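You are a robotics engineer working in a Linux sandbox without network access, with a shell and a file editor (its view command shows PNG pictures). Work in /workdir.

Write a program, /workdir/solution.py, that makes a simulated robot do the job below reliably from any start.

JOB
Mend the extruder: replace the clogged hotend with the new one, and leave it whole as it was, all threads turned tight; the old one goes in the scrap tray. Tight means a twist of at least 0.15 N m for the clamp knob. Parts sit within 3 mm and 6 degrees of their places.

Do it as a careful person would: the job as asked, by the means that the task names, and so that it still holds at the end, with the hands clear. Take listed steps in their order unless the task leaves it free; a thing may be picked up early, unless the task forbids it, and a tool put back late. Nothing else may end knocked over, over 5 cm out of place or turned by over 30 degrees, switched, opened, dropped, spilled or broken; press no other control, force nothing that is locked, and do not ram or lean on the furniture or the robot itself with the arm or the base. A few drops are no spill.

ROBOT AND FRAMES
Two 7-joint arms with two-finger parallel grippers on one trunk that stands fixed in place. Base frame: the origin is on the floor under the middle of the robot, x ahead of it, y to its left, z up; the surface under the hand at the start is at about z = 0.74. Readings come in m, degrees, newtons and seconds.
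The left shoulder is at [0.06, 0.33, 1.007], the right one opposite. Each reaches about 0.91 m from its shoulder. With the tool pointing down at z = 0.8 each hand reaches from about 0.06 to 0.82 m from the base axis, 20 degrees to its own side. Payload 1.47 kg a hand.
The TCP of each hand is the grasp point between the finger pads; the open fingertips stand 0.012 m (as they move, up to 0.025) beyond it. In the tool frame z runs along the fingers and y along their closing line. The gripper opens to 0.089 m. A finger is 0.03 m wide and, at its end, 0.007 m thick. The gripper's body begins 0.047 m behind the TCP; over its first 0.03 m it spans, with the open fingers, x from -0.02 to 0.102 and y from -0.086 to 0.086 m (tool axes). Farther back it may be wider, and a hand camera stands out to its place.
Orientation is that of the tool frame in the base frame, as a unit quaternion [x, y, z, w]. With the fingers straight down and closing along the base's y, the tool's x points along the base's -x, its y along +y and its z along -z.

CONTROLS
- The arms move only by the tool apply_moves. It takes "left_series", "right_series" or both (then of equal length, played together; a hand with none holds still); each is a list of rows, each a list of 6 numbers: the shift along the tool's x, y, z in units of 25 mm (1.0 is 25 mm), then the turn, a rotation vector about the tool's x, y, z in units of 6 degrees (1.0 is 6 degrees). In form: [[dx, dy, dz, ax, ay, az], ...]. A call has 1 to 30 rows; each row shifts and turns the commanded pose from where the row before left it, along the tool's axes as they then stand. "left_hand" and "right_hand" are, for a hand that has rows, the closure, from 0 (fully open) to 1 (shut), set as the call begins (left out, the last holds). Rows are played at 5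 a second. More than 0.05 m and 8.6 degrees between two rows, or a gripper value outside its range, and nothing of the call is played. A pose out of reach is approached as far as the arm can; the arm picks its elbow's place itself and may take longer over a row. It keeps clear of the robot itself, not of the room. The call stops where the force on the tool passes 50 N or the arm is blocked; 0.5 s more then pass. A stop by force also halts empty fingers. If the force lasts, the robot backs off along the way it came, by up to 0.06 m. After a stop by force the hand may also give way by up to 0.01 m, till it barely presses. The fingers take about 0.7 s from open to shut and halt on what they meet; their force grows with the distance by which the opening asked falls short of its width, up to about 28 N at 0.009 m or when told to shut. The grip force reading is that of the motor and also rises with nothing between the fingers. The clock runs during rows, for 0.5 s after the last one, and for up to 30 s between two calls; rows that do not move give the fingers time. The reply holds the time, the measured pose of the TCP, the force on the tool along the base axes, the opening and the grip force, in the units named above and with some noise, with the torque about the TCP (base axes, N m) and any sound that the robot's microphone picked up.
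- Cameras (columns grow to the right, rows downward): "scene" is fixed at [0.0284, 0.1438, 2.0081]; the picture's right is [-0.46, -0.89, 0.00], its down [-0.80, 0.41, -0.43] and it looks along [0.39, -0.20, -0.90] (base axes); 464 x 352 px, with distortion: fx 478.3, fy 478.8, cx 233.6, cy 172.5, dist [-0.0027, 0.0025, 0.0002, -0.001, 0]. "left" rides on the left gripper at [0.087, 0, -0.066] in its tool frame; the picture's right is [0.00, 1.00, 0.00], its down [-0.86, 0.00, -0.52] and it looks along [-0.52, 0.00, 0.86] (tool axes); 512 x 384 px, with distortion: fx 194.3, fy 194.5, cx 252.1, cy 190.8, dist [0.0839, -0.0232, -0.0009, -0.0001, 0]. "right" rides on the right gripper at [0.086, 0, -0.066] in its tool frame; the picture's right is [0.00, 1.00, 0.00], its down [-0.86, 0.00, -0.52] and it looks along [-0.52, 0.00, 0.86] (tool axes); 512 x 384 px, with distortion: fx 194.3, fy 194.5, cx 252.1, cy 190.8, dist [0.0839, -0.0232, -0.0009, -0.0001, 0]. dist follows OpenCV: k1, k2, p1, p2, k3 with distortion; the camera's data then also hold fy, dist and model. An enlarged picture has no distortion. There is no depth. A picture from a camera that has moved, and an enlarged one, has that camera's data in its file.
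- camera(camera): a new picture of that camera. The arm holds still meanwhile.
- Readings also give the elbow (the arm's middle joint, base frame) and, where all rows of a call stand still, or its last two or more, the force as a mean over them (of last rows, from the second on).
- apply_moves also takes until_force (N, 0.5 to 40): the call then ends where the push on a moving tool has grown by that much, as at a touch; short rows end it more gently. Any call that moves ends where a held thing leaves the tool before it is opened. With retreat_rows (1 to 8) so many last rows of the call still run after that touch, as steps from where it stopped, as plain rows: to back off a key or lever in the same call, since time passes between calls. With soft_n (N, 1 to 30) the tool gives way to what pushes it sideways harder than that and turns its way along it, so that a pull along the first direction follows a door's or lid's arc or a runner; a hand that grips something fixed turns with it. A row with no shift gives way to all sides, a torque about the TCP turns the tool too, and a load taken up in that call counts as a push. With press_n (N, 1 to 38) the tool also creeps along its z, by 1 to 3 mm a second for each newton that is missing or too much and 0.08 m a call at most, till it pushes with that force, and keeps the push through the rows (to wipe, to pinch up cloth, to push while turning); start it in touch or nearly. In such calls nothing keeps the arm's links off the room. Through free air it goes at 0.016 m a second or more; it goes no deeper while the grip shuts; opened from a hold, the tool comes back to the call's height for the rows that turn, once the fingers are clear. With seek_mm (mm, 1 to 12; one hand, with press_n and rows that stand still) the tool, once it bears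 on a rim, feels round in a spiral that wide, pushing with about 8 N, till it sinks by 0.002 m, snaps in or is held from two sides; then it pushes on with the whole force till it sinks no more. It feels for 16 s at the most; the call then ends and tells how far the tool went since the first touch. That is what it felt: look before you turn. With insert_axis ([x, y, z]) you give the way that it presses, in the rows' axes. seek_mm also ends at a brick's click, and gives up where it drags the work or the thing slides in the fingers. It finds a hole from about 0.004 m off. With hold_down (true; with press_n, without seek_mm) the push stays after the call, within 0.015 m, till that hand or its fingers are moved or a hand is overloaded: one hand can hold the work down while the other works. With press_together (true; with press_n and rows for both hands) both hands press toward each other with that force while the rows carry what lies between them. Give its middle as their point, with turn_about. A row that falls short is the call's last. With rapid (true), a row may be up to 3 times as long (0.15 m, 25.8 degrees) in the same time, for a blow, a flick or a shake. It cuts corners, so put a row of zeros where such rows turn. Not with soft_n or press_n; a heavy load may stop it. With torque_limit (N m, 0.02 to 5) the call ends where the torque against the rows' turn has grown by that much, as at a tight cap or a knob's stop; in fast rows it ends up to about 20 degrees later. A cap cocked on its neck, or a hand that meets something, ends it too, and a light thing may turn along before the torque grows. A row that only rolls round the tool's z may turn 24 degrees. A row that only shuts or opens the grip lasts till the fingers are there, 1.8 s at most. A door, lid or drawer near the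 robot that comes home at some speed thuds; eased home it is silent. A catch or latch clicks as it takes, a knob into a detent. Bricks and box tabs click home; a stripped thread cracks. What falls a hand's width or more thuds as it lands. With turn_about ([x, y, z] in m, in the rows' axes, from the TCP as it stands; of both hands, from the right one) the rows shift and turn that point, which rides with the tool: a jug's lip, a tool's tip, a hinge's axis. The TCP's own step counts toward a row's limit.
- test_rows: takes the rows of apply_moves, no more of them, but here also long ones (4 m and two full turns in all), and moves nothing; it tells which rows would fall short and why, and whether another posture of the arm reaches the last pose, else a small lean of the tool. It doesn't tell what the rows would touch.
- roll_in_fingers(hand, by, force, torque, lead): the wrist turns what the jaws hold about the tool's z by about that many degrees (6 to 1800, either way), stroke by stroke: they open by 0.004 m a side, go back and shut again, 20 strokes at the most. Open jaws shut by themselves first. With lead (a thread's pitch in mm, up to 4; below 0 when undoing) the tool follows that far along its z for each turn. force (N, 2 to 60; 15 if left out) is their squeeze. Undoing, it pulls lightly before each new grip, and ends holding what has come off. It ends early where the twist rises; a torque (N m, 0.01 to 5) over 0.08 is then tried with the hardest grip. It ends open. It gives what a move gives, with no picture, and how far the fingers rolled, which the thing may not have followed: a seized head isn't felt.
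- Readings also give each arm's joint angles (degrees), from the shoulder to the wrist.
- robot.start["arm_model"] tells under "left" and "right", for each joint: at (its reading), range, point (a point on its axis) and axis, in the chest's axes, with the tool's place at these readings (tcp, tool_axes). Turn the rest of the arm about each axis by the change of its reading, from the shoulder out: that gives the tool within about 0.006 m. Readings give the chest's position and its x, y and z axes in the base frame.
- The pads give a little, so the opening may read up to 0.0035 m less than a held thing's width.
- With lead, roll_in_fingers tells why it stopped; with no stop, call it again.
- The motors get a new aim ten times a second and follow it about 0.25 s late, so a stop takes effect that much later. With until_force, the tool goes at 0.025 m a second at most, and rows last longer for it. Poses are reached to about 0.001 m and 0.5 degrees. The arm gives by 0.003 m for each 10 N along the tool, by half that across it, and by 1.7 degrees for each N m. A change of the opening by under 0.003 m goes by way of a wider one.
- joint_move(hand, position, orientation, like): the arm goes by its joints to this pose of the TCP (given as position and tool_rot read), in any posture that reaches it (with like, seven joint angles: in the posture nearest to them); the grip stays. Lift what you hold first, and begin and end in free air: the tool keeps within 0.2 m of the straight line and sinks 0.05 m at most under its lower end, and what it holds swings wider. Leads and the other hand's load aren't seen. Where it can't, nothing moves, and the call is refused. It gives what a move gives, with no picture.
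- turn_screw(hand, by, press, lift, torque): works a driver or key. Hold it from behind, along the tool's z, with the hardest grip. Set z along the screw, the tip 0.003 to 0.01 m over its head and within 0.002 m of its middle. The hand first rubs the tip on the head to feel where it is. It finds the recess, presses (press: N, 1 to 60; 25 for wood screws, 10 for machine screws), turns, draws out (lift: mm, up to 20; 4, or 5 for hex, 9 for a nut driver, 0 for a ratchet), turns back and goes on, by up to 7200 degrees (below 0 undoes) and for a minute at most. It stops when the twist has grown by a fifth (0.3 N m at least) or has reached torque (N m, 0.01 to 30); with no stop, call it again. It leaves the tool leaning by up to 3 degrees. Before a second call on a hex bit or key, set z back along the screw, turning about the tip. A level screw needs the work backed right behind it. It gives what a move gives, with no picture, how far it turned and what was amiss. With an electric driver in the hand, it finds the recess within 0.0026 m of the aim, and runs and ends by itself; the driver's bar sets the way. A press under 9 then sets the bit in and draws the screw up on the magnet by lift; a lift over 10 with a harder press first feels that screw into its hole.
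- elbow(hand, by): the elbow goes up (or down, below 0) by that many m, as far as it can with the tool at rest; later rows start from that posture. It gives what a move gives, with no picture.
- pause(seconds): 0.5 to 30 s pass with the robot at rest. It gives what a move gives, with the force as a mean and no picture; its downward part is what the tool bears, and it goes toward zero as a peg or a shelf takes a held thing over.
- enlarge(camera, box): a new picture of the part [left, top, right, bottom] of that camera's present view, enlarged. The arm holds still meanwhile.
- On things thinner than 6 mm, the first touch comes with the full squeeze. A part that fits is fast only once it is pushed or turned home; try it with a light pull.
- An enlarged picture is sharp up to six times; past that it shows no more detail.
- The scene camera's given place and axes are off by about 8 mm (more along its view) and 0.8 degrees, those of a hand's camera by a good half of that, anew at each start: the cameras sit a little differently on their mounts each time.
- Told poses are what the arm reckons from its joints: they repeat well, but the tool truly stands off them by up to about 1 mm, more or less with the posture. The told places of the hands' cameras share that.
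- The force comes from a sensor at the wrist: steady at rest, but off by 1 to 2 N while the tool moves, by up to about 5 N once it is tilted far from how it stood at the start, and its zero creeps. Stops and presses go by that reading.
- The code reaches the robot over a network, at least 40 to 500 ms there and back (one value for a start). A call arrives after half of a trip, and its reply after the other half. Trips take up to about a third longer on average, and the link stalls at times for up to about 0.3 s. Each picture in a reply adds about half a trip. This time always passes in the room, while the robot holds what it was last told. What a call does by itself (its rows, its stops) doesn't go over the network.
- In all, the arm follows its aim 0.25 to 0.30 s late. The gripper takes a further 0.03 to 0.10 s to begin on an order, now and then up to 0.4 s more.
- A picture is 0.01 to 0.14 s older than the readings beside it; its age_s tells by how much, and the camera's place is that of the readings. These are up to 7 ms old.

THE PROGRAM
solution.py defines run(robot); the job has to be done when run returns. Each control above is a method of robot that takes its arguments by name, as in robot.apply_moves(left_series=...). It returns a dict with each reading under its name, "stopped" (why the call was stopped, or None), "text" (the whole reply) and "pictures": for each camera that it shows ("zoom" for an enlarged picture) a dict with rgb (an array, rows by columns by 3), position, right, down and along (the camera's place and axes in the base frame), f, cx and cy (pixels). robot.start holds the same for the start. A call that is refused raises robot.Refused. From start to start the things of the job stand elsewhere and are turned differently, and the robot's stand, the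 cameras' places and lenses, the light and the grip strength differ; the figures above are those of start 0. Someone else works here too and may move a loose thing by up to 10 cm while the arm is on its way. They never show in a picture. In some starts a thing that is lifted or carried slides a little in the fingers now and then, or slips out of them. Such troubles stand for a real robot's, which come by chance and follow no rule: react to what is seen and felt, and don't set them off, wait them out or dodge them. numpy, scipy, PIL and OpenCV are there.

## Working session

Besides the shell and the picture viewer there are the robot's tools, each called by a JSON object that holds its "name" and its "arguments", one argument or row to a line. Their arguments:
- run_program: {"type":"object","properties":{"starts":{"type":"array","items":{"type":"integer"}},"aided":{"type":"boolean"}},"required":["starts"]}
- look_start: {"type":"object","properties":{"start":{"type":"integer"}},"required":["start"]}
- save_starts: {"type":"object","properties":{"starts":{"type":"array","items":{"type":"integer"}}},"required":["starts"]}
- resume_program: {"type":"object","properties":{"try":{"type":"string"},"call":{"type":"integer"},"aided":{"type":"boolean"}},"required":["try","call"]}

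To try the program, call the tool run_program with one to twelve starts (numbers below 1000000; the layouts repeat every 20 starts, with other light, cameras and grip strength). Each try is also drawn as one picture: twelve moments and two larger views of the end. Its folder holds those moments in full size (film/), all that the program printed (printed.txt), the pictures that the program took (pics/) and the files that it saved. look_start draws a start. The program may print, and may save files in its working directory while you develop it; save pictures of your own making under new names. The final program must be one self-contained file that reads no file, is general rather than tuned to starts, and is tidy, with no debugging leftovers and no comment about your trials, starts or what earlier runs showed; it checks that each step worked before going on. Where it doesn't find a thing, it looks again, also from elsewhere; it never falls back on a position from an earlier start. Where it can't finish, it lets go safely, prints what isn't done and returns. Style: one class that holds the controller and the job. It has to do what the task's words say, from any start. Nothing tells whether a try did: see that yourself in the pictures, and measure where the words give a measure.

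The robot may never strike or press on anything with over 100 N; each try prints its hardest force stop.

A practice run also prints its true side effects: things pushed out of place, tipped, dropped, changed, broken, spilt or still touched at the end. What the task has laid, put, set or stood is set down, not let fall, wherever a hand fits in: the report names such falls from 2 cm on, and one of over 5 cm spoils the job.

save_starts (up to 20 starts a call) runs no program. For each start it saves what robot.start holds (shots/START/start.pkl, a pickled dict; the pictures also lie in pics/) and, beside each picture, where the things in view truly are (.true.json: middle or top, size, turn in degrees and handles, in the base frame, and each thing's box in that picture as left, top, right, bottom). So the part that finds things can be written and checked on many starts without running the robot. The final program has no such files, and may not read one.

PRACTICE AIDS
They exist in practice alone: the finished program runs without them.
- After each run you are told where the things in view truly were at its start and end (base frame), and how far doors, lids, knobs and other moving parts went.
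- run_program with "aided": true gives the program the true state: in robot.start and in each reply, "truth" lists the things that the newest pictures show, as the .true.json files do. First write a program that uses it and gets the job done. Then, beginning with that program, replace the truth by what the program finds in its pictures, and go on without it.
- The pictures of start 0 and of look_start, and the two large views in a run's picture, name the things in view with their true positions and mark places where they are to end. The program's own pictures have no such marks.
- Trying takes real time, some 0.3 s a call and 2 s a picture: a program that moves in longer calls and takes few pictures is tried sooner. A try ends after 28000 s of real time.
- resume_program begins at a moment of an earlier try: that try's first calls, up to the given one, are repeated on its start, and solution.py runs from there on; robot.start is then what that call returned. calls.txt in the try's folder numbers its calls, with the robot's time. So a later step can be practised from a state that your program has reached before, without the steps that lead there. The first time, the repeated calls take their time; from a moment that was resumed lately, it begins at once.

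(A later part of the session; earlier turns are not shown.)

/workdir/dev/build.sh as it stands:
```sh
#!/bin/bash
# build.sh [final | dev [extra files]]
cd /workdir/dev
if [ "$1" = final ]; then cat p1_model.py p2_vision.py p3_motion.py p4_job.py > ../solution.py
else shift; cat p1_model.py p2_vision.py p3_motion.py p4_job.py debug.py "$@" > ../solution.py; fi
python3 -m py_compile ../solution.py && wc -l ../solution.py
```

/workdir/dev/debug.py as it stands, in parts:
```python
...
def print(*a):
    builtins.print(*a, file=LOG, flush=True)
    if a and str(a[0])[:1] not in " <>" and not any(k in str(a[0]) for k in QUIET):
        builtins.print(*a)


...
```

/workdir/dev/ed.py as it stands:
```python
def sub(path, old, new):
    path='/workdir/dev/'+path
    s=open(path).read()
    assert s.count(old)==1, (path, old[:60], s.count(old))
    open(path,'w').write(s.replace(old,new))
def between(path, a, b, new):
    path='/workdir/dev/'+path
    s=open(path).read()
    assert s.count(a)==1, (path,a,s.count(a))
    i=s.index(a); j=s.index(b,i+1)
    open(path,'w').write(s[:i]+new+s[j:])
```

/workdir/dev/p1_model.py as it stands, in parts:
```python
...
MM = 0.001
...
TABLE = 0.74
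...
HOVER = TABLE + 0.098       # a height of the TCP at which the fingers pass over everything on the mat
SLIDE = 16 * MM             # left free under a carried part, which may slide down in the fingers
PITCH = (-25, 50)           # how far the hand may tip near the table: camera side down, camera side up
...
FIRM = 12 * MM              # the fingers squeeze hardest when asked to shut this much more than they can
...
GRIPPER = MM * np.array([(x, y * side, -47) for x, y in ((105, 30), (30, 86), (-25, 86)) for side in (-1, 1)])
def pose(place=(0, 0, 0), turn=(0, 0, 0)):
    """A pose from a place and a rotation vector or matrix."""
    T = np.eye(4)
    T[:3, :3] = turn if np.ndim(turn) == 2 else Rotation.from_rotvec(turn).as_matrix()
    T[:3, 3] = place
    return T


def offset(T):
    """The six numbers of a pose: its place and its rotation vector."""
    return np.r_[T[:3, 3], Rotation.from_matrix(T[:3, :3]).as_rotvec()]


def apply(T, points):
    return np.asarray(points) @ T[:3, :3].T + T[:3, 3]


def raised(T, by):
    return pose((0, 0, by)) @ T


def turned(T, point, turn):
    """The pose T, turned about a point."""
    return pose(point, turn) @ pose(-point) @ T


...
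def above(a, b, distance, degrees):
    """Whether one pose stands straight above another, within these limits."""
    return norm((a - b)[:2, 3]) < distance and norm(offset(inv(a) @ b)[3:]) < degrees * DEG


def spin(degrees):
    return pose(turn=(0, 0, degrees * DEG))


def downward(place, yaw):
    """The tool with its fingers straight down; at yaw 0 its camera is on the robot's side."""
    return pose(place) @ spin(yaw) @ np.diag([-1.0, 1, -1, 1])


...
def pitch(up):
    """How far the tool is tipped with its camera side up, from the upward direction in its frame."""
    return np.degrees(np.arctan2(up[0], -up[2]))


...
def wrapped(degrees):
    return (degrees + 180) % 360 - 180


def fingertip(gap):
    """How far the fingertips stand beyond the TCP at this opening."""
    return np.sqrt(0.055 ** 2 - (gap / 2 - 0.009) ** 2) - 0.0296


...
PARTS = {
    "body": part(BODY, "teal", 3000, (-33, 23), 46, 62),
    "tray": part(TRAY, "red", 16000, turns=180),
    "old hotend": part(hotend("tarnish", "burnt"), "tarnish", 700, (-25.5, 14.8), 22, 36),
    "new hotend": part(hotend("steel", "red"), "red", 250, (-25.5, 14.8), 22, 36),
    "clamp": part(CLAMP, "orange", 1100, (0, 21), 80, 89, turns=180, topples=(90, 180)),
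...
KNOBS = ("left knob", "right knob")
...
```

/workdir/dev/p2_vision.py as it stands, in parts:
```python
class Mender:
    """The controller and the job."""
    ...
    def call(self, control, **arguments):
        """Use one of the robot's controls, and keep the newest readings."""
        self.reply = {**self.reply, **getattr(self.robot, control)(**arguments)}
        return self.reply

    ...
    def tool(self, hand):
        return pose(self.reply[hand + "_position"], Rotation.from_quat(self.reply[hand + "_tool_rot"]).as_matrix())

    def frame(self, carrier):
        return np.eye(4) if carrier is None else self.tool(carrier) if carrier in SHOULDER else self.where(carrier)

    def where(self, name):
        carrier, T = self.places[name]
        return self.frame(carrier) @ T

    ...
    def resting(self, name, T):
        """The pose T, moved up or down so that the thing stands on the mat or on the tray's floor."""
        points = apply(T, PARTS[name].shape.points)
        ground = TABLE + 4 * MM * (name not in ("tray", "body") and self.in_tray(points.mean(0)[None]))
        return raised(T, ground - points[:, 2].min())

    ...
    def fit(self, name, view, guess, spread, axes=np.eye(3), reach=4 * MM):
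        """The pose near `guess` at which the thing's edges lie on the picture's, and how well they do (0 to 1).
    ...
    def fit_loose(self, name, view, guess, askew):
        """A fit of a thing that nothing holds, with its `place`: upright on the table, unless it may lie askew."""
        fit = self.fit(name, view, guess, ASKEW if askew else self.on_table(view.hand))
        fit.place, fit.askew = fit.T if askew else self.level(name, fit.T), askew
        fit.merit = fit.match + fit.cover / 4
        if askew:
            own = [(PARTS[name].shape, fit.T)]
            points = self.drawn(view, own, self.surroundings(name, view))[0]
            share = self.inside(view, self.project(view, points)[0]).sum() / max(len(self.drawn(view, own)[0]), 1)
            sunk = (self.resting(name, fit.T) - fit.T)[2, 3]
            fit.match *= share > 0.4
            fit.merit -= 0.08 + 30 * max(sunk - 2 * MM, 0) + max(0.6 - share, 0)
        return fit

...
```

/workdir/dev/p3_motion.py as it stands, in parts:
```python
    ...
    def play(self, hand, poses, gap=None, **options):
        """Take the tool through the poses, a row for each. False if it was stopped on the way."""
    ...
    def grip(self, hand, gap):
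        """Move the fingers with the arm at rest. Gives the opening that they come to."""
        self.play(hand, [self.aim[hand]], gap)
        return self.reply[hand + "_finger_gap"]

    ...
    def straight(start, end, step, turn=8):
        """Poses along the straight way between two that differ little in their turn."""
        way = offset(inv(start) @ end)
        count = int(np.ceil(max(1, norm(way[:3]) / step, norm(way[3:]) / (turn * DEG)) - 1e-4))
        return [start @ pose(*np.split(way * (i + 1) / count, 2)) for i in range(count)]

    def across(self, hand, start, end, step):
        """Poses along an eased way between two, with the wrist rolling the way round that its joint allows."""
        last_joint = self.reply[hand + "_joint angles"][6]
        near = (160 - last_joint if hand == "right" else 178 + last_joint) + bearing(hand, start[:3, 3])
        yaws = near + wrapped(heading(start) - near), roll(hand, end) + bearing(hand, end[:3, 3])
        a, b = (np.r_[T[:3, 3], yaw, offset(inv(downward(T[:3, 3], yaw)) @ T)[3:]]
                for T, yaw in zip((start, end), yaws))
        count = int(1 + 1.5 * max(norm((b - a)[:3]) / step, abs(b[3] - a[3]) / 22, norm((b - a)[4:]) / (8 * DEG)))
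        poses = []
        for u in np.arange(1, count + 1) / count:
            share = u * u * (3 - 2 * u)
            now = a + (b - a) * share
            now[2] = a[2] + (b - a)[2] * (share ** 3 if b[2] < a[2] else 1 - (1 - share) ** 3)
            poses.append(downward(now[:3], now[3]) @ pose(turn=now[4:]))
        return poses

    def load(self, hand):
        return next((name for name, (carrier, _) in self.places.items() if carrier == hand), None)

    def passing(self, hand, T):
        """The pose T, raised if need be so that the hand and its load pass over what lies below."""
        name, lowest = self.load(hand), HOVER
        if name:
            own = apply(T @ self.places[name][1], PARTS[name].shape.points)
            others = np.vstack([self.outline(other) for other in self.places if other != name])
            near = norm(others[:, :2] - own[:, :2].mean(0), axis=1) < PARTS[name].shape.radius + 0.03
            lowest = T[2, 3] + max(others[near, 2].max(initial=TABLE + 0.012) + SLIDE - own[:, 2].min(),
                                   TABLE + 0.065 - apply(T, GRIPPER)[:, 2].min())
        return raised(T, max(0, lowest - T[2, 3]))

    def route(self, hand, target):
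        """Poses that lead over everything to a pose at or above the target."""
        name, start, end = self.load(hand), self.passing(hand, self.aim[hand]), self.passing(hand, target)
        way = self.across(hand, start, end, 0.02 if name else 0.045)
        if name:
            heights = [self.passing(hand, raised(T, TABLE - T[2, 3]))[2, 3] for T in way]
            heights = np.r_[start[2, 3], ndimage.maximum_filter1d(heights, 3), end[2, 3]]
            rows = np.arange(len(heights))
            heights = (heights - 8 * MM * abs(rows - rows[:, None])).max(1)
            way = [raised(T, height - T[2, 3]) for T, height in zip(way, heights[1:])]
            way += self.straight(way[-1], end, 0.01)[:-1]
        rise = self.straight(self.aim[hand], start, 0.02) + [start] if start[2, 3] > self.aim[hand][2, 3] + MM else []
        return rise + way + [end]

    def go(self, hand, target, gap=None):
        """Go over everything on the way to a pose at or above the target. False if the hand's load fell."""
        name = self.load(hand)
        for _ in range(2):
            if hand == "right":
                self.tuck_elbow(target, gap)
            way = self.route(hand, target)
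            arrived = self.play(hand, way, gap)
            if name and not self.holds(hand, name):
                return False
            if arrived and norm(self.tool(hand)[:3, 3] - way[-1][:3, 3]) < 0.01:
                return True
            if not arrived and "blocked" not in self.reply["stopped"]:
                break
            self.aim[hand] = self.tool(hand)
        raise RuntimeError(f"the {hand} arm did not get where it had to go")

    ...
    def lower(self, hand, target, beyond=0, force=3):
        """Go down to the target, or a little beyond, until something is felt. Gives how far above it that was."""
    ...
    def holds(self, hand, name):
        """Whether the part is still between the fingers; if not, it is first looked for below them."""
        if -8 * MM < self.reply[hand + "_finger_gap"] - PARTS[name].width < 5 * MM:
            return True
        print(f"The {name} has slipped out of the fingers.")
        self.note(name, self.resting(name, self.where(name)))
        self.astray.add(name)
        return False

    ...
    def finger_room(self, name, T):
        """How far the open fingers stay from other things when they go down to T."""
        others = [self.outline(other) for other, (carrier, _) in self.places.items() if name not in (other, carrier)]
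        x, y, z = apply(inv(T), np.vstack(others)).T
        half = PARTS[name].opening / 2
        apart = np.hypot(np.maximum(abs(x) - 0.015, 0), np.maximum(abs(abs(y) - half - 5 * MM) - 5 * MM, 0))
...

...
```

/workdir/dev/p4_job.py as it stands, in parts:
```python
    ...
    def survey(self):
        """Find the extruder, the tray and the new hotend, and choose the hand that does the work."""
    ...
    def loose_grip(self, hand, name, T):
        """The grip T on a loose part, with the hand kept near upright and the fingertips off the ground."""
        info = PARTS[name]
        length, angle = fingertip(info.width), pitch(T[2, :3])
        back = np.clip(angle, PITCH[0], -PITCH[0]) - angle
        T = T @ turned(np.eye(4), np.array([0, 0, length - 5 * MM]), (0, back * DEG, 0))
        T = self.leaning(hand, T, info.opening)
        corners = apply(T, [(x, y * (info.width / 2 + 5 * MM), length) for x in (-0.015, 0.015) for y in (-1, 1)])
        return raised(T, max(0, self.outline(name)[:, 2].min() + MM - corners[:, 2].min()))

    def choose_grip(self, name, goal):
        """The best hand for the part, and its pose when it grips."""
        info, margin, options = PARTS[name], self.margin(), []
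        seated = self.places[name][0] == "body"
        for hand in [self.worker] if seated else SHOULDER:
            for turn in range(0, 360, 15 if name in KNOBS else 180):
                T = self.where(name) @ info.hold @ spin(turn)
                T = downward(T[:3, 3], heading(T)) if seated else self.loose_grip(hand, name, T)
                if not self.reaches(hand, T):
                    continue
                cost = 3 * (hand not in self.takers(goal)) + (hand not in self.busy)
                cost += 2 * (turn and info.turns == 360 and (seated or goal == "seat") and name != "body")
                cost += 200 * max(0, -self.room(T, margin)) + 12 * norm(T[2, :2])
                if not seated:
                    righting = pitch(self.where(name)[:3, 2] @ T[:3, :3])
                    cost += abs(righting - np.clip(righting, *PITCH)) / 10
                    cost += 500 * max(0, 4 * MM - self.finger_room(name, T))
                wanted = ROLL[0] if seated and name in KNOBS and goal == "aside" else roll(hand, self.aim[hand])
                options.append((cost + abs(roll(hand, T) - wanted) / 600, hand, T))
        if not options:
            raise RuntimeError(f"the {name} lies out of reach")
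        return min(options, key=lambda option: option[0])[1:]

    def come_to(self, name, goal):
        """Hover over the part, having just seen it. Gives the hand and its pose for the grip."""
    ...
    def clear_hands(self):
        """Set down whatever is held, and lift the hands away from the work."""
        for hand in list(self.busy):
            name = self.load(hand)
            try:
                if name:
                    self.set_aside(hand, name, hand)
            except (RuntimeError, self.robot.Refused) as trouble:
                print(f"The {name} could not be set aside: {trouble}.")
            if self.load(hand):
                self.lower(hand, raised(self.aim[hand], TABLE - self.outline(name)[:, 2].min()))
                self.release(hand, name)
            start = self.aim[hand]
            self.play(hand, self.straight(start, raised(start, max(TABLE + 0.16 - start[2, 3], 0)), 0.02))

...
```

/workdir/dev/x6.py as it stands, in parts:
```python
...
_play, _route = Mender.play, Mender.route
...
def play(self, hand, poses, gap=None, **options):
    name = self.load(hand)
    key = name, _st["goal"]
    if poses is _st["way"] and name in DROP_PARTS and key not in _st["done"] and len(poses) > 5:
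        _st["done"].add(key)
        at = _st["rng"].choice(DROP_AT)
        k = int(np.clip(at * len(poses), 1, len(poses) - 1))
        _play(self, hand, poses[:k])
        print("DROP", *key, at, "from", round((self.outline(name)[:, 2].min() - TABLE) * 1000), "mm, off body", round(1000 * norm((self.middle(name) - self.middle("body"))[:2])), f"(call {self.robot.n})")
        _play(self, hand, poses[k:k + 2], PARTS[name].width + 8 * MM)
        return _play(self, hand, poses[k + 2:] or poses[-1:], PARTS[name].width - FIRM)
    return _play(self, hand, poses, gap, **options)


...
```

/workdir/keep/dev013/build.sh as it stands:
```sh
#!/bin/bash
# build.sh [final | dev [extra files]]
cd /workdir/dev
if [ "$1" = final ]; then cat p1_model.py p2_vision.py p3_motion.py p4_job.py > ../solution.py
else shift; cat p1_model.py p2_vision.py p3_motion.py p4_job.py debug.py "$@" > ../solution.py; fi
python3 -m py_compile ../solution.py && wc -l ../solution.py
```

```bash
cd /workdir/dev; cat > /tmp/e.py <<'EOF'
import sys; sys.path.insert(0,'/workdir/dev')
from ed import *
sub('p1_model.py','''    """How far the tool is tipped with its camera side up, from the upward direction in its frame."""
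    return np.degrees(np.arctan2(up[0], -up[2]))
''','''    """How far the tool has to tip, camera side up, for this direction in its frame to point up: -160 to 200."""
    return wrapped(np.degrees(np.arctan2(up[0], -up[2])) - 20) + 20
''')
sub('p4_job.py','''fingertip(info.width), pitch(T[2, :3])''','''fingertip(info.width), -pitch(T[2, :3] * (-1, 1, 1))''')
sub('p4_job.py','''                    righting = pitch(self.where(name)[:3, 2] @ T[:3, :3])
                    cost += abs(righting - np.clip(righting, *PITCH)) / 10
                    cost += 500 * max(0, 4 * MM - self.finger_room(name, T))
''','''                    cost += 3 * (pitch(self.where(name)[:3, 2] @ T[:3, :3]) < PITCH[0])
                    cost += 500 * max(0, 4 * MM - self.finger_room(name, T))
                    cost += 0.5 * (not above(self.aim[hand], T, 0.02, 12))
''')
sub('p2_vision.py','''            sunk = (self.resting(name, fit.T) - fit.T)[2, 3]
''','''            sunk = (self.resting(name, fit.T) - fit.T)[2, 3]
            if name in KNOBS:       # a knob looks the same all round: keep its y level
                fit.place = fit.T @ spin(np.degrees(np.arctan2(fit.T[2, 1], fit.T[2, 0])))
''')
sub('p3_motion.py','''        a, b = (np.r_[T[:3, 3], yaw, offset(inv(downward(T[:3, 3], yaw)) @ T)[3:]]
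                for T, yaw in zip((start, end), yaws))
''','''        a, b = (np.r_[T[:3, 3], yaw, offset(T @ inv(downward(T[:3, 3], yaw)))[3:]]
                for T, yaw in zip((start, end), yaws))
''')
sub('p3_motion.py','''            poses.append(downward(now[:3], now[3]) @ pose(turn=now[4:]))
''','''            poses.append(turned(downward(now[:3], now[3]), now[:3], now[4:]))
''')
sub('p3_motion.py','''        name, lowest = self.load(hand), HOVER
        if name:
''','''        name = self.load(hand)
        lack = HOVER - T[2, 3]
        if name:
''')
sub('p3_motion.py','''            lowest = T[2, 3] + max(others[near, 2].max(initial=TABLE + 0.012) + SLIDE - own[:, 2].min(),
                                   TABLE + 0.065 - apply(T, GRIPPER)[:, 2].min())
        return raised(T, max(0, lowest - T[2, 3]))
''','''            lack = others[near, 2].max(initial=TABLE + 0.012) + SLIDE - own[:, 2].min()
        return raised(T, max(0, lack, TABLE + 0.065 - apply(T, GRIPPER)[:, 2].min()))
''')
sub('p3_motion.py','''        way = self.across(hand, start, end, 0.02 if name else 0.045)
        if name:
''','''        way = [self.passing(hand, T) for T in self.across(hand, start, end, 0.02 if name else 0.045)]
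        if name:
''')
EOF
python3 /tmp/e.py
cat > x8.py <<'EOF'


def experiment(robot):
    m = Mender(robot)
    m.survey()
    name = "left knob"
    for squeeze in (1.0, 2.0):
        hand, T = m.come_to(name, "aside")
        m.lower(hand, T, force=4)
        builtins.print("gap", m.grip(hand, PARTS[name].width - squeeze * MM), m.reply[hand + "_finger_force"])
        m.play(hand, [m.aim[hand]] * 3)
        start = m.aim[hand]
        m.play(hand, m.straight(start, raised(start, 0.04), 3 * MM))
        builtins.print(m.reply["text"][:900])
        builtins.print("gap", m.call("pause", seconds=1)[hand + "_finger_gap"])
        m.grip(hand, 0.035)
EOF
./build.sh dev x8.py
```

```text
1512 ../solution.py
```

{"name": "run_program", "arguments": {
  "starts": [3]
}}

```text
start 3: the program ran to its end; ended at 66 s after 37 calls; force stops 0; side effects: none; picture: runs/021_start3/film.png
truly, at the start (base frame, m): extruder body middle [0.559, -0.193, 0.761], turned -153.0 degrees; new hotend middle [0.467, -0.035, 0.751], turned -97.0 degrees; hotend clamp middle [0.553, -0.182, 0.765], turned -153.0 degrees; fan shroud middle [0.544, -0.163, 0.766], turned -153.0 degrees; clamp knob middle [0.579, -0.168, 0.787], turned -153.0 degrees; clamp knob middle [0.528, -0.195, 0.787], turned -153.0 degrees; clogged hotend middle [0.541, -0.157, 0.759], turned -153.0 degrees; scrap top [0.44, 0.083, 0.744], turned -57.0 degrees; scrap tray middle [0.44, 0.083, 0.754], turned -57.0 degrees; plug-in relay middle [0.516, 0.325, 0.764], turned -90.0 degrees
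truly, at the end (base frame, m): extruder body middle [0.581, -0.178, 0.761], turned -151.0 degrees; new hotend middle [0.467, -0.035, 0.751], turned -97.0 degrees; hotend clamp middle [0.575, -0.167, 0.765], turned -151.0 degrees; fan shroud middle [0.565, -0.148, 0.766], turned -151.0 degrees; clamp knob middle [0.601, -0.153, 0.787], turned -151.0 degrees; clamp knob middle [0.55, -0.181, 0.787], turned -151.0 degrees; clogged hotend middle [0.562, -0.143, 0.759], turned -152.0 degrees; scrap top [0.44, 0.083, 0.744], turned -57.0 degrees; leaflet middle [0.82, -0.098, 0.873], turned -97.0 degrees; scrap tray middle [0.44, 0.083, 0.754], turned -57.0 degrees; blade fuse middle [0.516, 0.415, 0.759], turned -90.0 degrees; blade fuse middle [0.516, 0.37, 0.759], turned -90.0 degrees; plug-in relay middle [0.516, 0.325, 0.764], turned -90.0 degrees; terminal plug middle [0.564, 0.396, 0.759], turned -90.0 degrees; parts stand middle [0.54, 0.37, 0.748], turned -90.0 degrees; terminal plug middle [0.564, 0.344, 0.759], turned -90.0 degrees
gap 0.022 0.3
clock: 47.5
left_position: [0.3506, 0.4197, 1.05]
left_tool_rot: [-0.478, 0.878, -0.001, 0.002]
left_wrist_force: [-0.1, -0.6, 0.2]
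left_wrist_torque: [0.09, -0.02, 0.0]
left_finger_gap: 0.0889
left_finger_force: 0.0
left_joint angles: [7.4, -37.0, -18.0, 134.2, -10.9, 81.3, -128.4]
left_elbow: [-0.073, 0.3639, 1.2711]
right_position: [0.5798, -0.1667, 0.8526]
right_tool_rot: [-0.366, 0.931, -0.001, -0.001]
right_wrist_force: [-0.1, 0.1, 0.0]
right_wrist_torque: [-0.02, 0.0, 0.0]
right_finger_gap: 0.022
right_finger_force: 0.1
right_joint angles: [-104.8, -49.0, 107.5, 104.8, 51.3, 67.2, 122.2]
right_elbow: [0.1671, -0.1189, 1.187]
right joints allow a turn about the tool's z of: [60.0, -320.0]
chest position: [0.0, -0.0, 1.0071]
chest axes: [[1.0, 0.0, 0.0], [0.0, 1.0, 0.0], [0.0, 0.0, 1.0]]
gap 0.022
gap 0.022 2.6
clock: 62.1
left_position: [0.3507, 0.4196, 1.05]
left_tool_rot: [-0.478, 0.878, -0.001, 0.002]
left_wrist_force: [0.0, -0.7, 0.1]
left_wrist_torque: [0.1, -0.01, 0.0]
left_finger_gap: 0.0889
left_finger_force: 0.0
left_joint angles: [7.4, -37.0, -18.0, 134.2, -10.9, 81.3, -128.4]
left_elbow: [-0.073, 0.3639, 1.2711]
right_position: [0.5804, -0.1679, 0.8532]
right_tool_rot: [-0.366, 0.931, 0.0, -0.001]
right_wrist_force: [-0.1, -0.2, -3.8]
right_wrist_torque: [0.02, -0.01, -0.01]
right_finger_gap: 0.022
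right_finger_force: 2.8
right_joint angles: [-105.1, -48.6, 107.8, 104.8, 50.8, 67.0, 122.3]
right_elbow: [0.1681, -0.1209, 1.1889]
right joints allow a turn about the tool's z of: [60.0, -320.0]
chest position: [0.0001, -0.0, 1.0071]
chest axes: [[1.0, 0.0, -0.0001], [0.0, 1.0, 0.0], [0.0001, 0.0, 1.0]]
gap 0.022
```

```bash
cd /workdir/dev; cat > x8.py <<'EOF'


def experiment(robot):
    m = Mender(robot)
    m.survey()
    name = "left knob"
    for squeeze in (1.3, 1.5, 1.7):
        hand, T = m.come_to(name, "aside")
        m.lower(hand, T, force=4)
        builtins.print("gap", m.grip(hand, PARTS[name].width - squeeze * MM), m.reply[hand + "_finger_force"])
        m.play(hand, [m.aim[hand]] * 3)
        start = m.aim[hand]
        m.play(hand, m.straight(start, raised(start, 0.03), 2 * MM))
        builtins.print(m.reply["stopped"], m.reply[hand + "_position"], m.reply[hand + "_wrist_force"], m.reply[hand + "_finger_gap"], [l for l in m.reply["text"].splitlines() if not l.startswith(("left", "right", "chest"))])
        if m.reply[hand + "_wrist_force"][2] < -2.5:
            m.lower(hand, T)
        m.grip(hand, 0.035)
EOF
./build.sh dev x8.py
```

```text
1513 ../solution.py
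```

{"name": "run_program", "arguments": {
  "starts": [3],
  "aided": true
}}

```text
start 3: the program ran to its end; ended at 81 s after 44 calls; force stops 0; side effects: none; picture: runs/022_start3/film.png
truly, at the start (base frame, m): extruder body middle [0.559, -0.193, 0.761], turned -153.0 degrees; new hotend middle [0.467, -0.035, 0.751], turned -97.0 degrees; hotend clamp middle [0.553, -0.182, 0.765], turned -153.0 degrees; fan shroud middle [0.544, -0.163, 0.766], turned -153.0 degrees; clamp knob middle [0.579, -0.168, 0.787], turned -153.0 degrees; clamp knob middle [0.528, -0.195, 0.787], turned -153.0 degrees; clogged hotend middle [0.541, -0.157, 0.759], turned -153.0 degrees; scrap top [0.44, 0.083, 0.744], turned -57.0 degrees; scrap tray middle [0.44, 0.083, 0.754], turned -57.0 degrees; plug-in relay middle [0.516, 0.325, 0.764], turned -90.0 degrees
truly, at the end (base frame, m): extruder body middle [0.56, -0.194, 0.761], turned -151.0 degrees; new hotend middle [0.467, -0.035, 0.751], turned -97.0 degrees; hotend clamp middle [0.554, -0.183, 0.765], turned -151.0 degrees; fan shroud middle [0.543, -0.165, 0.766], turned -151.0 degrees; clamp knob middle [0.579, -0.169, 0.787], turned -151.0 degrees; clamp knob middle [0.528, -0.198, 0.787], turned -151.0 degrees; clogged hotend middle [0.54, -0.16, 0.759], turned -151.0 degrees; scrap top [0.44, 0.083, 0.744], turned -57.0 degrees; leaflet middle [0.82, -0.098, 0.873], turned -97.0 degrees; scrap tray middle [0.44, 0.083, 0.754], turned -57.0 degrees; blade fuse middle [0.516, 0.415, 0.759], turned -90.0 degrees; blade fuse middle [0.516, 0.37, 0.759], turned -90.0 degrees; plug-in relay middle [0.516, 0.325, 0.764], turned -90.0 degrees; terminal plug middle [0.564, 0.396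, 0.759], turned -90.0 degrees; parts stand middle [0.54, 0.37, 0.748], turned -90.0 degrees; terminal plug middle [0.564, 0.344, 0.759], turned -90.0 degrees
gap 0.022 0.5
None [0.5797, -0.1679, 0.8429] [0.1, -0.1, 0.1] 0.022 ['clock: 49.3']
gap 0.022 0.1
None [0.5803, -0.1675, 0.8428] [0.2, 0.1, -0.2] 0.022 ['clock: 62.3']
gap 0.022 2.8
None [0.5805, -0.1679, 0.8416] [-0.3, -0.2, -3.4] 0.022 ['clock: 75.4']
```

```bash
cd /workdir/dev; cat > /tmp/e.py <<'EOF'
import sys; sys.path.insert(0,'/workdir/dev')
from ed import *
sub('p3_motion.py','''            arrived = self.play(hand, way, gap)
            if name and not self.holds(hand, name):
                return False
            if arrived and norm(self.tool(hand)[:3, 3] - way[-1][:3, 3]) < 0.01:
                return True
            if not arrived and "blocked" not in self.reply["stopped"]:
                break
''','''            self.play(hand, way, gap)
            stopped = self.reply["stopped"]
            if name and not self.holds(hand, name):
                return False
            if not stopped and norm(self.tool(hand)[:3, 3] - way[-1][:3, 3]) < 0.01:
                return True
            if stopped and "force" in stopped:
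                break
''')
sub('p3_motion.py','''        if -8 * MM < self.reply[hand + "_finger_gap"] - PARTS[name].width < 5 * MM:
''','''        if self.reply["stopped"] and "asked" not in self.reply["stopped"]:
            self.grip(hand, PARTS[name].width - FIRM)       # such a stop may have halted the fingers
        if -8 * MM < self.reply[hand + "_finger_gap"] - PARTS[name].width < 5 * MM:
''')
sub('x6.py','''        return _play(self, hand, poses[k + 2:] or poses[-1:], PARTS[name].width - FIRM)
''','''        self.reply["stopped"] = "the held thing has left the tool"
        return False
''')
EOF
python3 /tmp/e.py; ./build.sh dev x6.py
```

```text
1537 ../solution.py
```

{"name": "run_program", "arguments": {
  "starts": [0,3,6,8,12,14,17,19],
  "aided": true
}}

```text
start 0: the program ran to its end; ended at 964 s after 417 calls; force stops 0; side effects: none; picture: runs/023_start0/film.png
truly, at the start (base frame, m): extruder body middle [0.459, -0.135, 0.761], turned -122.0 degrees; new hotend middle [0.489, -0.011, 0.751], turned 155.0 degrees; hotend clamp middle [0.448, -0.129, 0.765], turned -122.0 degrees; fan shroud middle [0.43, -0.117, 0.766], turned -122.0 degrees; clamp knob middle [0.463, -0.104, 0.787], turned -122.0 degrees; clamp knob middle [0.433, -0.153, 0.787], turned -122.0 degrees; clogged hotend middle [0.425, -0.114, 0.759], turned -122.0 degrees; scrap top [0.525, 0.13, 0.744], turned -90.0 degrees; scrap tray middle [0.525, 0.13, 0.754], turned -90.0 degrees; plug-in relay middle [0.516, 0.275, 0.764], turned -90.0 degrees; leaflet middle [0.78, -0.218, 0.873], turned -87.0 degrees; blade fuse middle [0.516, 0.32, 0.759], turned -90.0 degrees; terminal plug middle [0.564, 0.294, 0.759], turned -90.0 degrees; parts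 stand middle [0.54, 0.32, 0.748], turned -90.0 degrees; blade fuse middle [0.516, 0.365, 0.759], turned -90.0 degrees
truly, at the end (base frame, m): extruder body middle [0.459, -0.136, 0.761], turned -122.0 degrees; new hotend middle [0.425, -0.115, 0.759], turned -122.0 degrees; hotend clamp middle [0.448, -0.13, 0.765], turned 58.0 degrees; fan shroud middle [0.43, -0.118, 0.766], turned -122.0 degrees; clamp knob middle [0.463, -0.104, 0.787], turned -178.0 degrees; clamp knob middle [0.433, -0.154, 0.787], turned -25.0 degrees; clogged hotend middle [0.526, 0.134, 0.755], turned -158.0 degrees; scrap top [0.525, 0.13, 0.744], turned -90.0 degrees; scrap tray middle [0.525, 0.13, 0.754], turned -90.0 degrees; blade fuse middle [0.516, 0.365, 0.759], turned -90.0 degrees; blade fuse middle [0.516, 0.32, 0.759], turned -90.0 degrees; plug-in relay middle [0.516, 0.275, 0.764], turned -90.0 degrees; terminal plug middle [0.564, 0.346, 0.759], turned -90.0 degrees; parts stand middle [0.54, 0.32, 0.748], turned -90.0 degrees; leaflet middle [0.78, -0.218, 0.873], turned -87.0 degrees; terminal plug middle [0.564, 0.294, 0.759], turned -90.0 degrees
The left knob bears a twist of 0.20 N m.
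The right knob bears a twist of 0.21 N m.
The extruder is mended, and the old hotend lies in the scrap tray.

start 3: the program ran to its end; ended at 942 s after 365 calls; force stops 0; side effects: none; picture: runs/023_start3/film.png
truly, at the start (base frame, m): extruder body middle [0.559, -0.193, 0.761], turned -153.0 degrees; new hotend middle [0.467, -0.035, 0.751], turned -97.0 degrees; hotend clamp middle [0.553, -0.182, 0.765], turned -153.0 degrees; fan shroud middle [0.544, -0.163, 0.766], turned -153.0 degrees; clamp knob middle [0.579, -0.168, 0.787], turned -153.0 degrees; clamp knob middle [0.528, -0.195, 0.787], turned -153.0 degrees; clogged hotend middle [0.541, -0.157, 0.759], turned -153.0 degrees; scrap top [0.44, 0.083, 0.744], turned -57.0 degrees; scrap tray middle [0.44, 0.083, 0.754], turned -57.0 degrees; plug-in relay middle [0.516, 0.325, 0.764], turned -90.0 degrees
truly, at the end (base frame, m): extruder body middle [0.558, -0.193, 0.761], turned -153.0 degrees; new hotend middle [0.54, -0.158, 0.759], turned -153.0 degrees; hotend clamp middle [0.553, -0.182, 0.765], turned -152.0 degrees; fan shroud middle [0.543, -0.162, 0.766], turned -152.0 degrees; clamp knob middle [0.578, -0.168, 0.787], turned 59.0 degrees; clamp knob middle [0.527, -0.195, 0.787], turned -23.0 degrees; clogged hotend middle [0.438, 0.078, 0.755], turned -63.0 degrees; scrap top [0.44, 0.083, 0.744], turned -57.0 degrees; leaflet middle [0.82, -0.098, 0.873], turned -97.0 degrees; scrap tray middle [0.44, 0.083, 0.754], turned -57.0 degrees; blade fuse middle [0.516, 0.415, 0.759], turned -90.0 degrees; blade fuse middle [0.516, 0.37, 0.759], turned -90.0 degrees; plug-in relay middle [0.516, 0.325, 0.764], turned -90.0 degrees; terminal plug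 middle [0.564, 0.396, 0.759], turned -90.0 degrees; parts stand middle [0.54, 0.37, 0.748], turned -90.0 degrees; terminal plug middle [0.564, 0.344, 0.759], turned -90.0 degrees
The left knob bears a twist of 0.20 N m.
The right knob bears a twist of 0.20 N m.
The extruder is mended, and the old hotend lies in the scrap tray.

start 6: the program ran to its end; ended at 633 s after 293 calls; force stops 0; side effects: none; picture: runs/023_start6/film.png
truly, at the start (base frame, m): extruder body middle [0.469, -0.126, 0.761], turned -93.0 degrees; new hotend middle [0.48, 0.109, 0.751], turned 91.0 degrees; hotend clamp middle [0.457, -0.125, 0.765], turned -93.0 degrees; fan shroud middle [0.435, -0.124, 0.766], turned -93.0 degrees; clamp knob middle [0.458, -0.096, 0.787], turned -93.0 degrees; clamp knob middle [0.456, -0.154, 0.787], turned -93.0 degrees; clogged hotend middle [0.43, -0.124, 0.759], turned -93.0 degrees; scrap top [0.607, 0.03, 0.744], turned 91.0 degrees; scrap tray middle [0.607, 0.03, 0.754], turned 91.0 degrees; plug-in relay middle [0.516, 0.325, 0.764], turned -90.0 degrees
truly, at the end (base frame, m): extruder body middle [0.472, -0.126, 0.761], turned -87.0 degrees; new hotend middle [0.433, -0.129, 0.759], turned -87.0 degrees; hotend clamp middle [0.461, -0.127, 0.765], turned -87.0 degrees; fan shroud middle [0.212, -0.072, 0.758], turned -124.0 degrees; clamp knob middle [0.436, -0.016, 0.751], turned 45.0 degrees; clamp knob middle [0.555, -0.208, 0.751], turned -153.0 degrees; clogged hotend middle [0.605, 0.032, 0.755], turned -85.0 degrees; scrap top [0.607, 0.03, 0.744], turned 91.0 degrees; blade fuse middle [0.516, 0.415, 0.759], turned -90.0 degrees; blade fuse middle [0.516, 0.37, 0.759], turned -90.0 degrees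; plug-in relay middle [0.516, 0.325, 0.764], turned -90.0 degrees; terminal plug middle [0.564, 0.396, 0.759], turned -90.0 degrees; parts stand middle [0.54, 0.37, 0.748], turned -90.0 degrees; terminal plug middle [0.564, 0.344, 0.759], turned -90.0 degrees; leaflet middle [0.812, -0.075, 0.873], turned -94.0 degrees; scrap tray middle [0.607, 0.03, 0.754], turned 91.0 degrees
Stopped: the shroud was not to be seen.

start 8: the program ran to its end; ended at 415 s after 186 calls; force stops 0; side effects: none; picture: runs/023_start8/film.png
truly, at the start (base frame, m): extruder body middle [0.684, -0.086, 0.761], turned -109.0 degrees; new hotend middle [0.555, -0.057, 0.751], turned 130.0 degrees; hotend clamp middle [0.672, -0.082, 0.765], turned -109.0 degrees; fan shroud middle [0.652, -0.075, 0.766], turned -109.0 degrees; clamp knob middle [0.682, -0.054, 0.787], turned -109.0 degrees; clamp knob middle [0.663, -0.109, 0.787], turned -109.0 degrees; clogged hotend middle [0.647, -0.073, 0.759], turned -109.0 degrees; scrap top [0.622, 0.107, 0.744], turned 131.0 degrees; plug-in relay middle [0.566, 0.275, 0.764], turned -90.0 degrees; blade fuse middle [0.566, 0.32, 0.759], turned -90.0 degrees; terminal plug middle [0.614, 0.294, 0.759], turned -90.0 degrees; blade fuse middle [0.566, 0.365, 0.759], turned -90.0 degrees; parts stand middle [0.59, 0.32, 0.748], turned -90.0 degrees; terminal plug middle [0.614, 0.346, 0.759], turned -90.0 degrees; scrap tray middle [0.622, 0.107, 0.754], turned 131.0 degrees; thumb nut middle [0.711, 0.29, 0.751], turned 90.0 degrees
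truly, at the end (base frame, m): extruder body middle [0.686, -0.085, 0.761], turned -106.0 degrees; new hotend middle [0.555, -0.057, 0.751], turned 130.0 degrees; hotend clamp middle [0.628, -0.278, 0.746], turned -104.0 degrees; fan shroud middle [0.594, -0.172, 0.758], turned -100.0 degrees; clamp knob middle [0.562, -0.09, 0.751], turned 146.0 degrees; clamp knob middle [0.653, -0.204, 0.751], turned 46.0 degrees; clogged hotend middle [0.499, 0.024, 0.751], turned -91.0 degrees; scrap top [0.622, 0.107, 0.744], turned 131.0 degrees; scrap tray middle [0.622, 0.107, 0.754], turned 131.0 degrees; plug-in relay middle [0.566, 0.275, 0.764], turned -90.0 degrees; terminal plug middle [0.614, 0.294, 0.759], turned -90.0 degrees; blade fuse middle [0.566, 0.32, 0.759], turned -90.0 degrees; parts stand middle [0.59, 0.32, 0.748], turned -90.0 degrees; terminal plug middle [0.614, 0.346, 0.759], turned -90.0 degrees; blade fuse middle [0.566, 0.365, 0.759], turned -90.0 degrees; leaflet middle [0.883, -0.066, 0.873], turned -83.0 degrees
Stopped: the left camera's views of the tray did not agree.

start 12: the program ran to its end; ended at 932 s after 423 calls; force stops 0; side effects: none; picture: runs/023_start12/film.png
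truly, at the start (base frame, m): extruder body middle [0.651, -0.197, 0.761], turned -72.0 degrees; new hotend middle [0.522, -0.132, 0.751], turned 174.0 degrees; hotend clamp middle [0.64, -0.201, 0.765], turned -72.0 degrees; fan shroud middle [0.619, -0.207, 0.766], turned -72.0 degrees; clamp knob middle [0.631, -0.173, 0.787], turned -72.0 degrees; clamp knob middle [0.648, -0.229, 0.787], turned -72.0 degrees; clogged hotend middle [0.614, -0.209, 0.759], turned -72.0 degrees; scrap top [0.625, 0.08, 0.744], turned -90.0 degrees; scrap tray middle [0.625, 0.08, 0.754], turned -90.0 degrees; plug-in relay middle [0.616, 0.225, 0.764], turned -90.0 degrees; blade fuse middle [0.616, 0.27, 0.759], turned -90.0 degrees; terminal plug middle [0.664, 0.244, 0.759], turned -90.0 degrees; blade fuse middle [0.616, 0.315, 0.759], turned -90.0 degrees; parts stand middle [0.64, 0.27, 0.748], turned -90.0 degrees; terminal plug middle [0.664, 0.296, 0.759], turned -90.0 degrees; thumb nut middle [0.761, 0.24, 0.751], turned 90.0 degrees
truly, at the end (base frame, m): extruder body middle [0.651, -0.197, 0.761], turned -73.0 degrees; new hotend middle [0.614, -0.209, 0.759], turned -73.0 degrees; hotend clamp middle [0.639, -0.201, 0.765], turned -73.0 degrees; fan shroud middle [0.619, -0.207, 0.766], turned -73.0 degrees; clamp knob middle [0.63, -0.173, 0.787], turned 170.0 degrees; clamp knob middle [0.648, -0.229, 0.787], turned -162.0 degrees; clogged hotend middle [0.632, 0.082, 0.755], turned -166.0 degrees; scrap top [0.625, 0.08, 0.744], turned -90.0 degrees; scrap tray middle [0.625, 0.08, 0.754], turned -90.0 degrees; leaflet middle [0.963, -0.063, 0.873], turned -89.0 degrees; blade fuse middle [0.616, 0.315, 0.759], turned -90.0 degrees; blade fuse middle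 [0.616, 0.27, 0.759], turned -90.0 degrees; plug-in relay middle [0.616, 0.225, 0.764], turned -90.0 degrees; terminal plug middle [0.664, 0.296, 0.759], turned -90.0 degrees; parts stand middle [0.64, 0.27, 0.748], turned -90.0 degrees
The left knob bears a twist of 0.21 N m.
The right knob bears a twist of 0.20 N m.
The extruder is mended, and the old hotend lies in the scrap tray.

start 14: the program ran to its end; ended at 615 s after 256 calls; force stops 0; side effects: none; picture: runs/023_start14/film.png
truly, at the start (base frame, m): extruder body middle [0.575, -0.043, 0.761], turned -85.0 degrees; new hotend middle [0.554, 0.045, 0.751], turned -99.0 degrees; hotend clamp middle [0.562, -0.045, 0.765], turned -85.0 degrees; fan shroud middle [0.541, -0.046, 0.766], turned -85.0 degrees; clamp knob middle [0.56, -0.016, 0.787], turned -85.0 degrees; clamp knob middle [0.564, -0.073, 0.787], turned -85.0 degrees; clogged hotend middle [0.535, -0.047, 0.759], turned -85.0 degrees; scrap top [0.471, 0.152, 0.744], turned -99.0 degrees; scrap tray middle [0.471, 0.152, 0.754], turned -99.0 degrees; plug-in relay middle [0.516, 0.325, 0.764], turned -90.0 degrees; terminal plug middle [0.564, 0.344, 0.759], turned -90.0 degrees; blade fuse middle [0.516, 0.37, 0.759], turned -90.0 degrees; parts stand middle [0.54, 0.37, 0.748], turned -90.0 degrees; blade fuse middle [0.516, 0.415, 0.759], turned -90.0 degrees; terminal plug middle [0.564, 0.396, 0.759], turned -90.0 degrees; thumb nut middle [0.661, 0.34, 0.751], turned 90.0 degrees
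truly, at the end (base frame, m): extruder body middle [0.612, -0.114, 0.761], turned -58.0 degrees; new hotend middle [0.632, 0.092, 0.751], turned -100.0 degrees; hotend clamp middle [0.596, -0.225, 0.746], turned -34.0 degrees; fan shroud middle [0.409, -0.072, 0.758], turned -69.0 degrees; clamp knob middle [0.49, 0.008, 0.751], turned 54.0 degrees; clamp knob middle [0.533, -0.154, 0.751], turned 35.0 degrees; clogged hotend middle [0.578, -0.134, 0.759], turned -57.0 degrees; scrap top [0.471, 0.152, 0.744], turned -99.0 degrees; leaflet middle [0.809, 0.019, 0.873], turned -98.0 degrees; blade fuse middle [0.516, 0.415, 0.759], turned -90.0 degrees; blade fuse middle [0.516, 0.37, 0.759], turned -90.0 degrees; plug-in relay middle [0.516, 0.325, 0.764], turned -90.0 degrees; terminal plug middle [0.564, 0.396, 0.759], turned -90.0 degrees; parts stand middle [0.54, 0.37, 0.748], turned -90.0 degrees; terminal plug middle [0.564, 0.344, 0.759], turned -90.0 degrees; scrap tray middle [0.471, 0.152, 0.754], turned -99.0 degrees
Stopped: the clamp did not get there in many tries.

start 17: the program ran to its end; ended at 200 s after 95 calls; force stops 0; side effects: none; picture: runs/023_start17/film.png
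truly, at the start (base frame, m): extruder body middle [0.52, -0.202, 0.761], turned -75.0 degrees; new hotend middle [0.617, -0.081, 0.751], turned 89.0 degrees; hotend clamp middle [0.508, -0.205, 0.765], turned -75.0 degrees; fan shroud middle [0.487, -0.211, 0.766], turned -75.0 degrees; clamp knob middle [0.5, -0.177, 0.787], turned -75.0 degrees; clamp knob middle [0.515, -0.233, 0.787], turned -75.0 degrees; clogged hotend middle [0.481, -0.212, 0.759], turned -75.0 degrees; scrap top [0.563, 0.03, 0.744], turned 152.0 degrees; scrap tray middle [0.563, 0.03, 0.754], turned 152.0 degrees; plug-in relay middle [0.516, 0.325, 0.764], turned -90.0 degrees
truly, at the end (base frame, m): extruder body middle [0.521, -0.201, 0.761], turned -72.0 degrees; new hotend middle [0.617, -0.081, 0.751], turned 89.0 degrees; hotend clamp middle [0.509, -0.205, 0.765], turned -72.0 degrees; fan shroud middle [0.488, -0.211, 0.766], turned -72.0 degrees; clamp knob middle [0.487, -0.156, 0.751], turned 32.0 degrees; clamp knob middle [0.518, -0.232, 0.787], turned -72.0 degrees; clogged hotend middle [0.483, -0.213, 0.759], turned -72.0 degrees; scrap top [0.563, 0.03, 0.744], turned 152.0 degrees; scrap tray middle [0.563, 0.03, 0.754], turned 152.0 degrees; leaflet middle [0.774, -0.119, 0.873], turned -93.0 degrees; blade fuse middle [0.516, 0.415, 0.759], turned -90.0 degrees; blade fuse middle [0.516, 0.37, 0.759], turned -90.0 degrees; plug-in relay middle [0.516, 0.325, 0.764], turned -90.0 degrees; terminal plug middle [0.564, 0.396, 0.759], turned -90.0 degrees; parts stand middle [0.54, 0.37, 0.748], turned -90.0 degrees; terminal plug middle [0.564, 0.344, 0.759], turned -90.0 degrees
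Stopped: the left knob did not stay where it was seen.

start 19: the program ran to its end; ended at 874 s after 379 calls; force stops 0; side effects: none; picture: runs/023_start19/film.png
truly, at the start (base frame, m): extruder body middle [0.603, -0.282, 0.761], turned -114.0 degrees; new hotend middle [0.522, -0.146, 0.751], turned -143.0 degrees; hotend clamp middle [0.591, -0.277, 0.765], turned -114.0 degrees; fan shroud middle [0.572, -0.268, 0.766], turned -114.0 degrees; clamp knob middle [0.603, -0.251, 0.787], turned -114.0 degrees; clamp knob middle [0.58, -0.304, 0.787], turned -114.0 degrees; clogged hotend middle [0.566, -0.266, 0.759], turned -114.0 degrees; scrap top [0.524, 0.014, 0.744], turned 97.0 degrees; scrap tray middle [0.524, 0.014, 0.754], turned 97.0 degrees; plug-in relay middle [0.516, 0.175, 0.764], turned -90.0 degrees; terminal plug middle [0.564, 0.194, 0.759], turned -90.0 degrees; blade fuse middle [0.516, 0.22, 0.759], turned -90.0 degrees; parts stand middle [0.54, 0.22, 0.748], turned -90.0 degrees; blade fuse middle [0.516, 0.265, 0.759], turned -90.0 degrees; terminal plug middle [0.564, 0.246, 0.759], turned -90.0 degrees; thumb nut middle [0.661, 0.19, 0.751], turned 90.0 degrees
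truly, at the end (base frame, m): extruder body middle [0.603, -0.281, 0.761], turned -114.0 degrees; new hotend middle [0.567, -0.264, 0.759], turned -114.0 degrees; hotend clamp middle [0.592, -0.277, 0.765], turned -113.0 degrees; fan shroud middle [0.573, -0.268, 0.766], turned -113.0 degrees; clamp knob middle [0.604, -0.249, 0.787], turned 94.0 degrees; clamp knob middle [0.58, -0.302, 0.787], turned 93.0 degrees; clogged hotend middle [0.52, 0.014, 0.755], turned -73.0 degrees; scrap top [0.524, 0.014, 0.744], turned 97.0 degrees; leaflet middle [0.803, -0.175, 0.873], turned -93.0 degrees; scrap tray middle [0.524, 0.014, 0.754], turned 97.0 degrees; blade fuse middle [0.516, 0.265, 0.759], turned -90.0 degrees; blade fuse middle [0.516, 0.22, 0.759], turned -90.0 degrees; terminal plug middle [0.564, 0.246, 0.759], turned -90.0 degrees; plug-in relay middle [0.516, 0.175, 0.764], turned -90.0 degrees; parts stand middle [0.54, 0.22, 0.748], turned -90.0 degrees; terminal plug middle [0.564, 0.194, 0.759], turned -90.0 degrees
The left knob bears a twist of 0.20 N m.
The right knob bears a twist of 0.22 N m.
The extruder is mended, and the old hotend lies in the scrap tray.
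```

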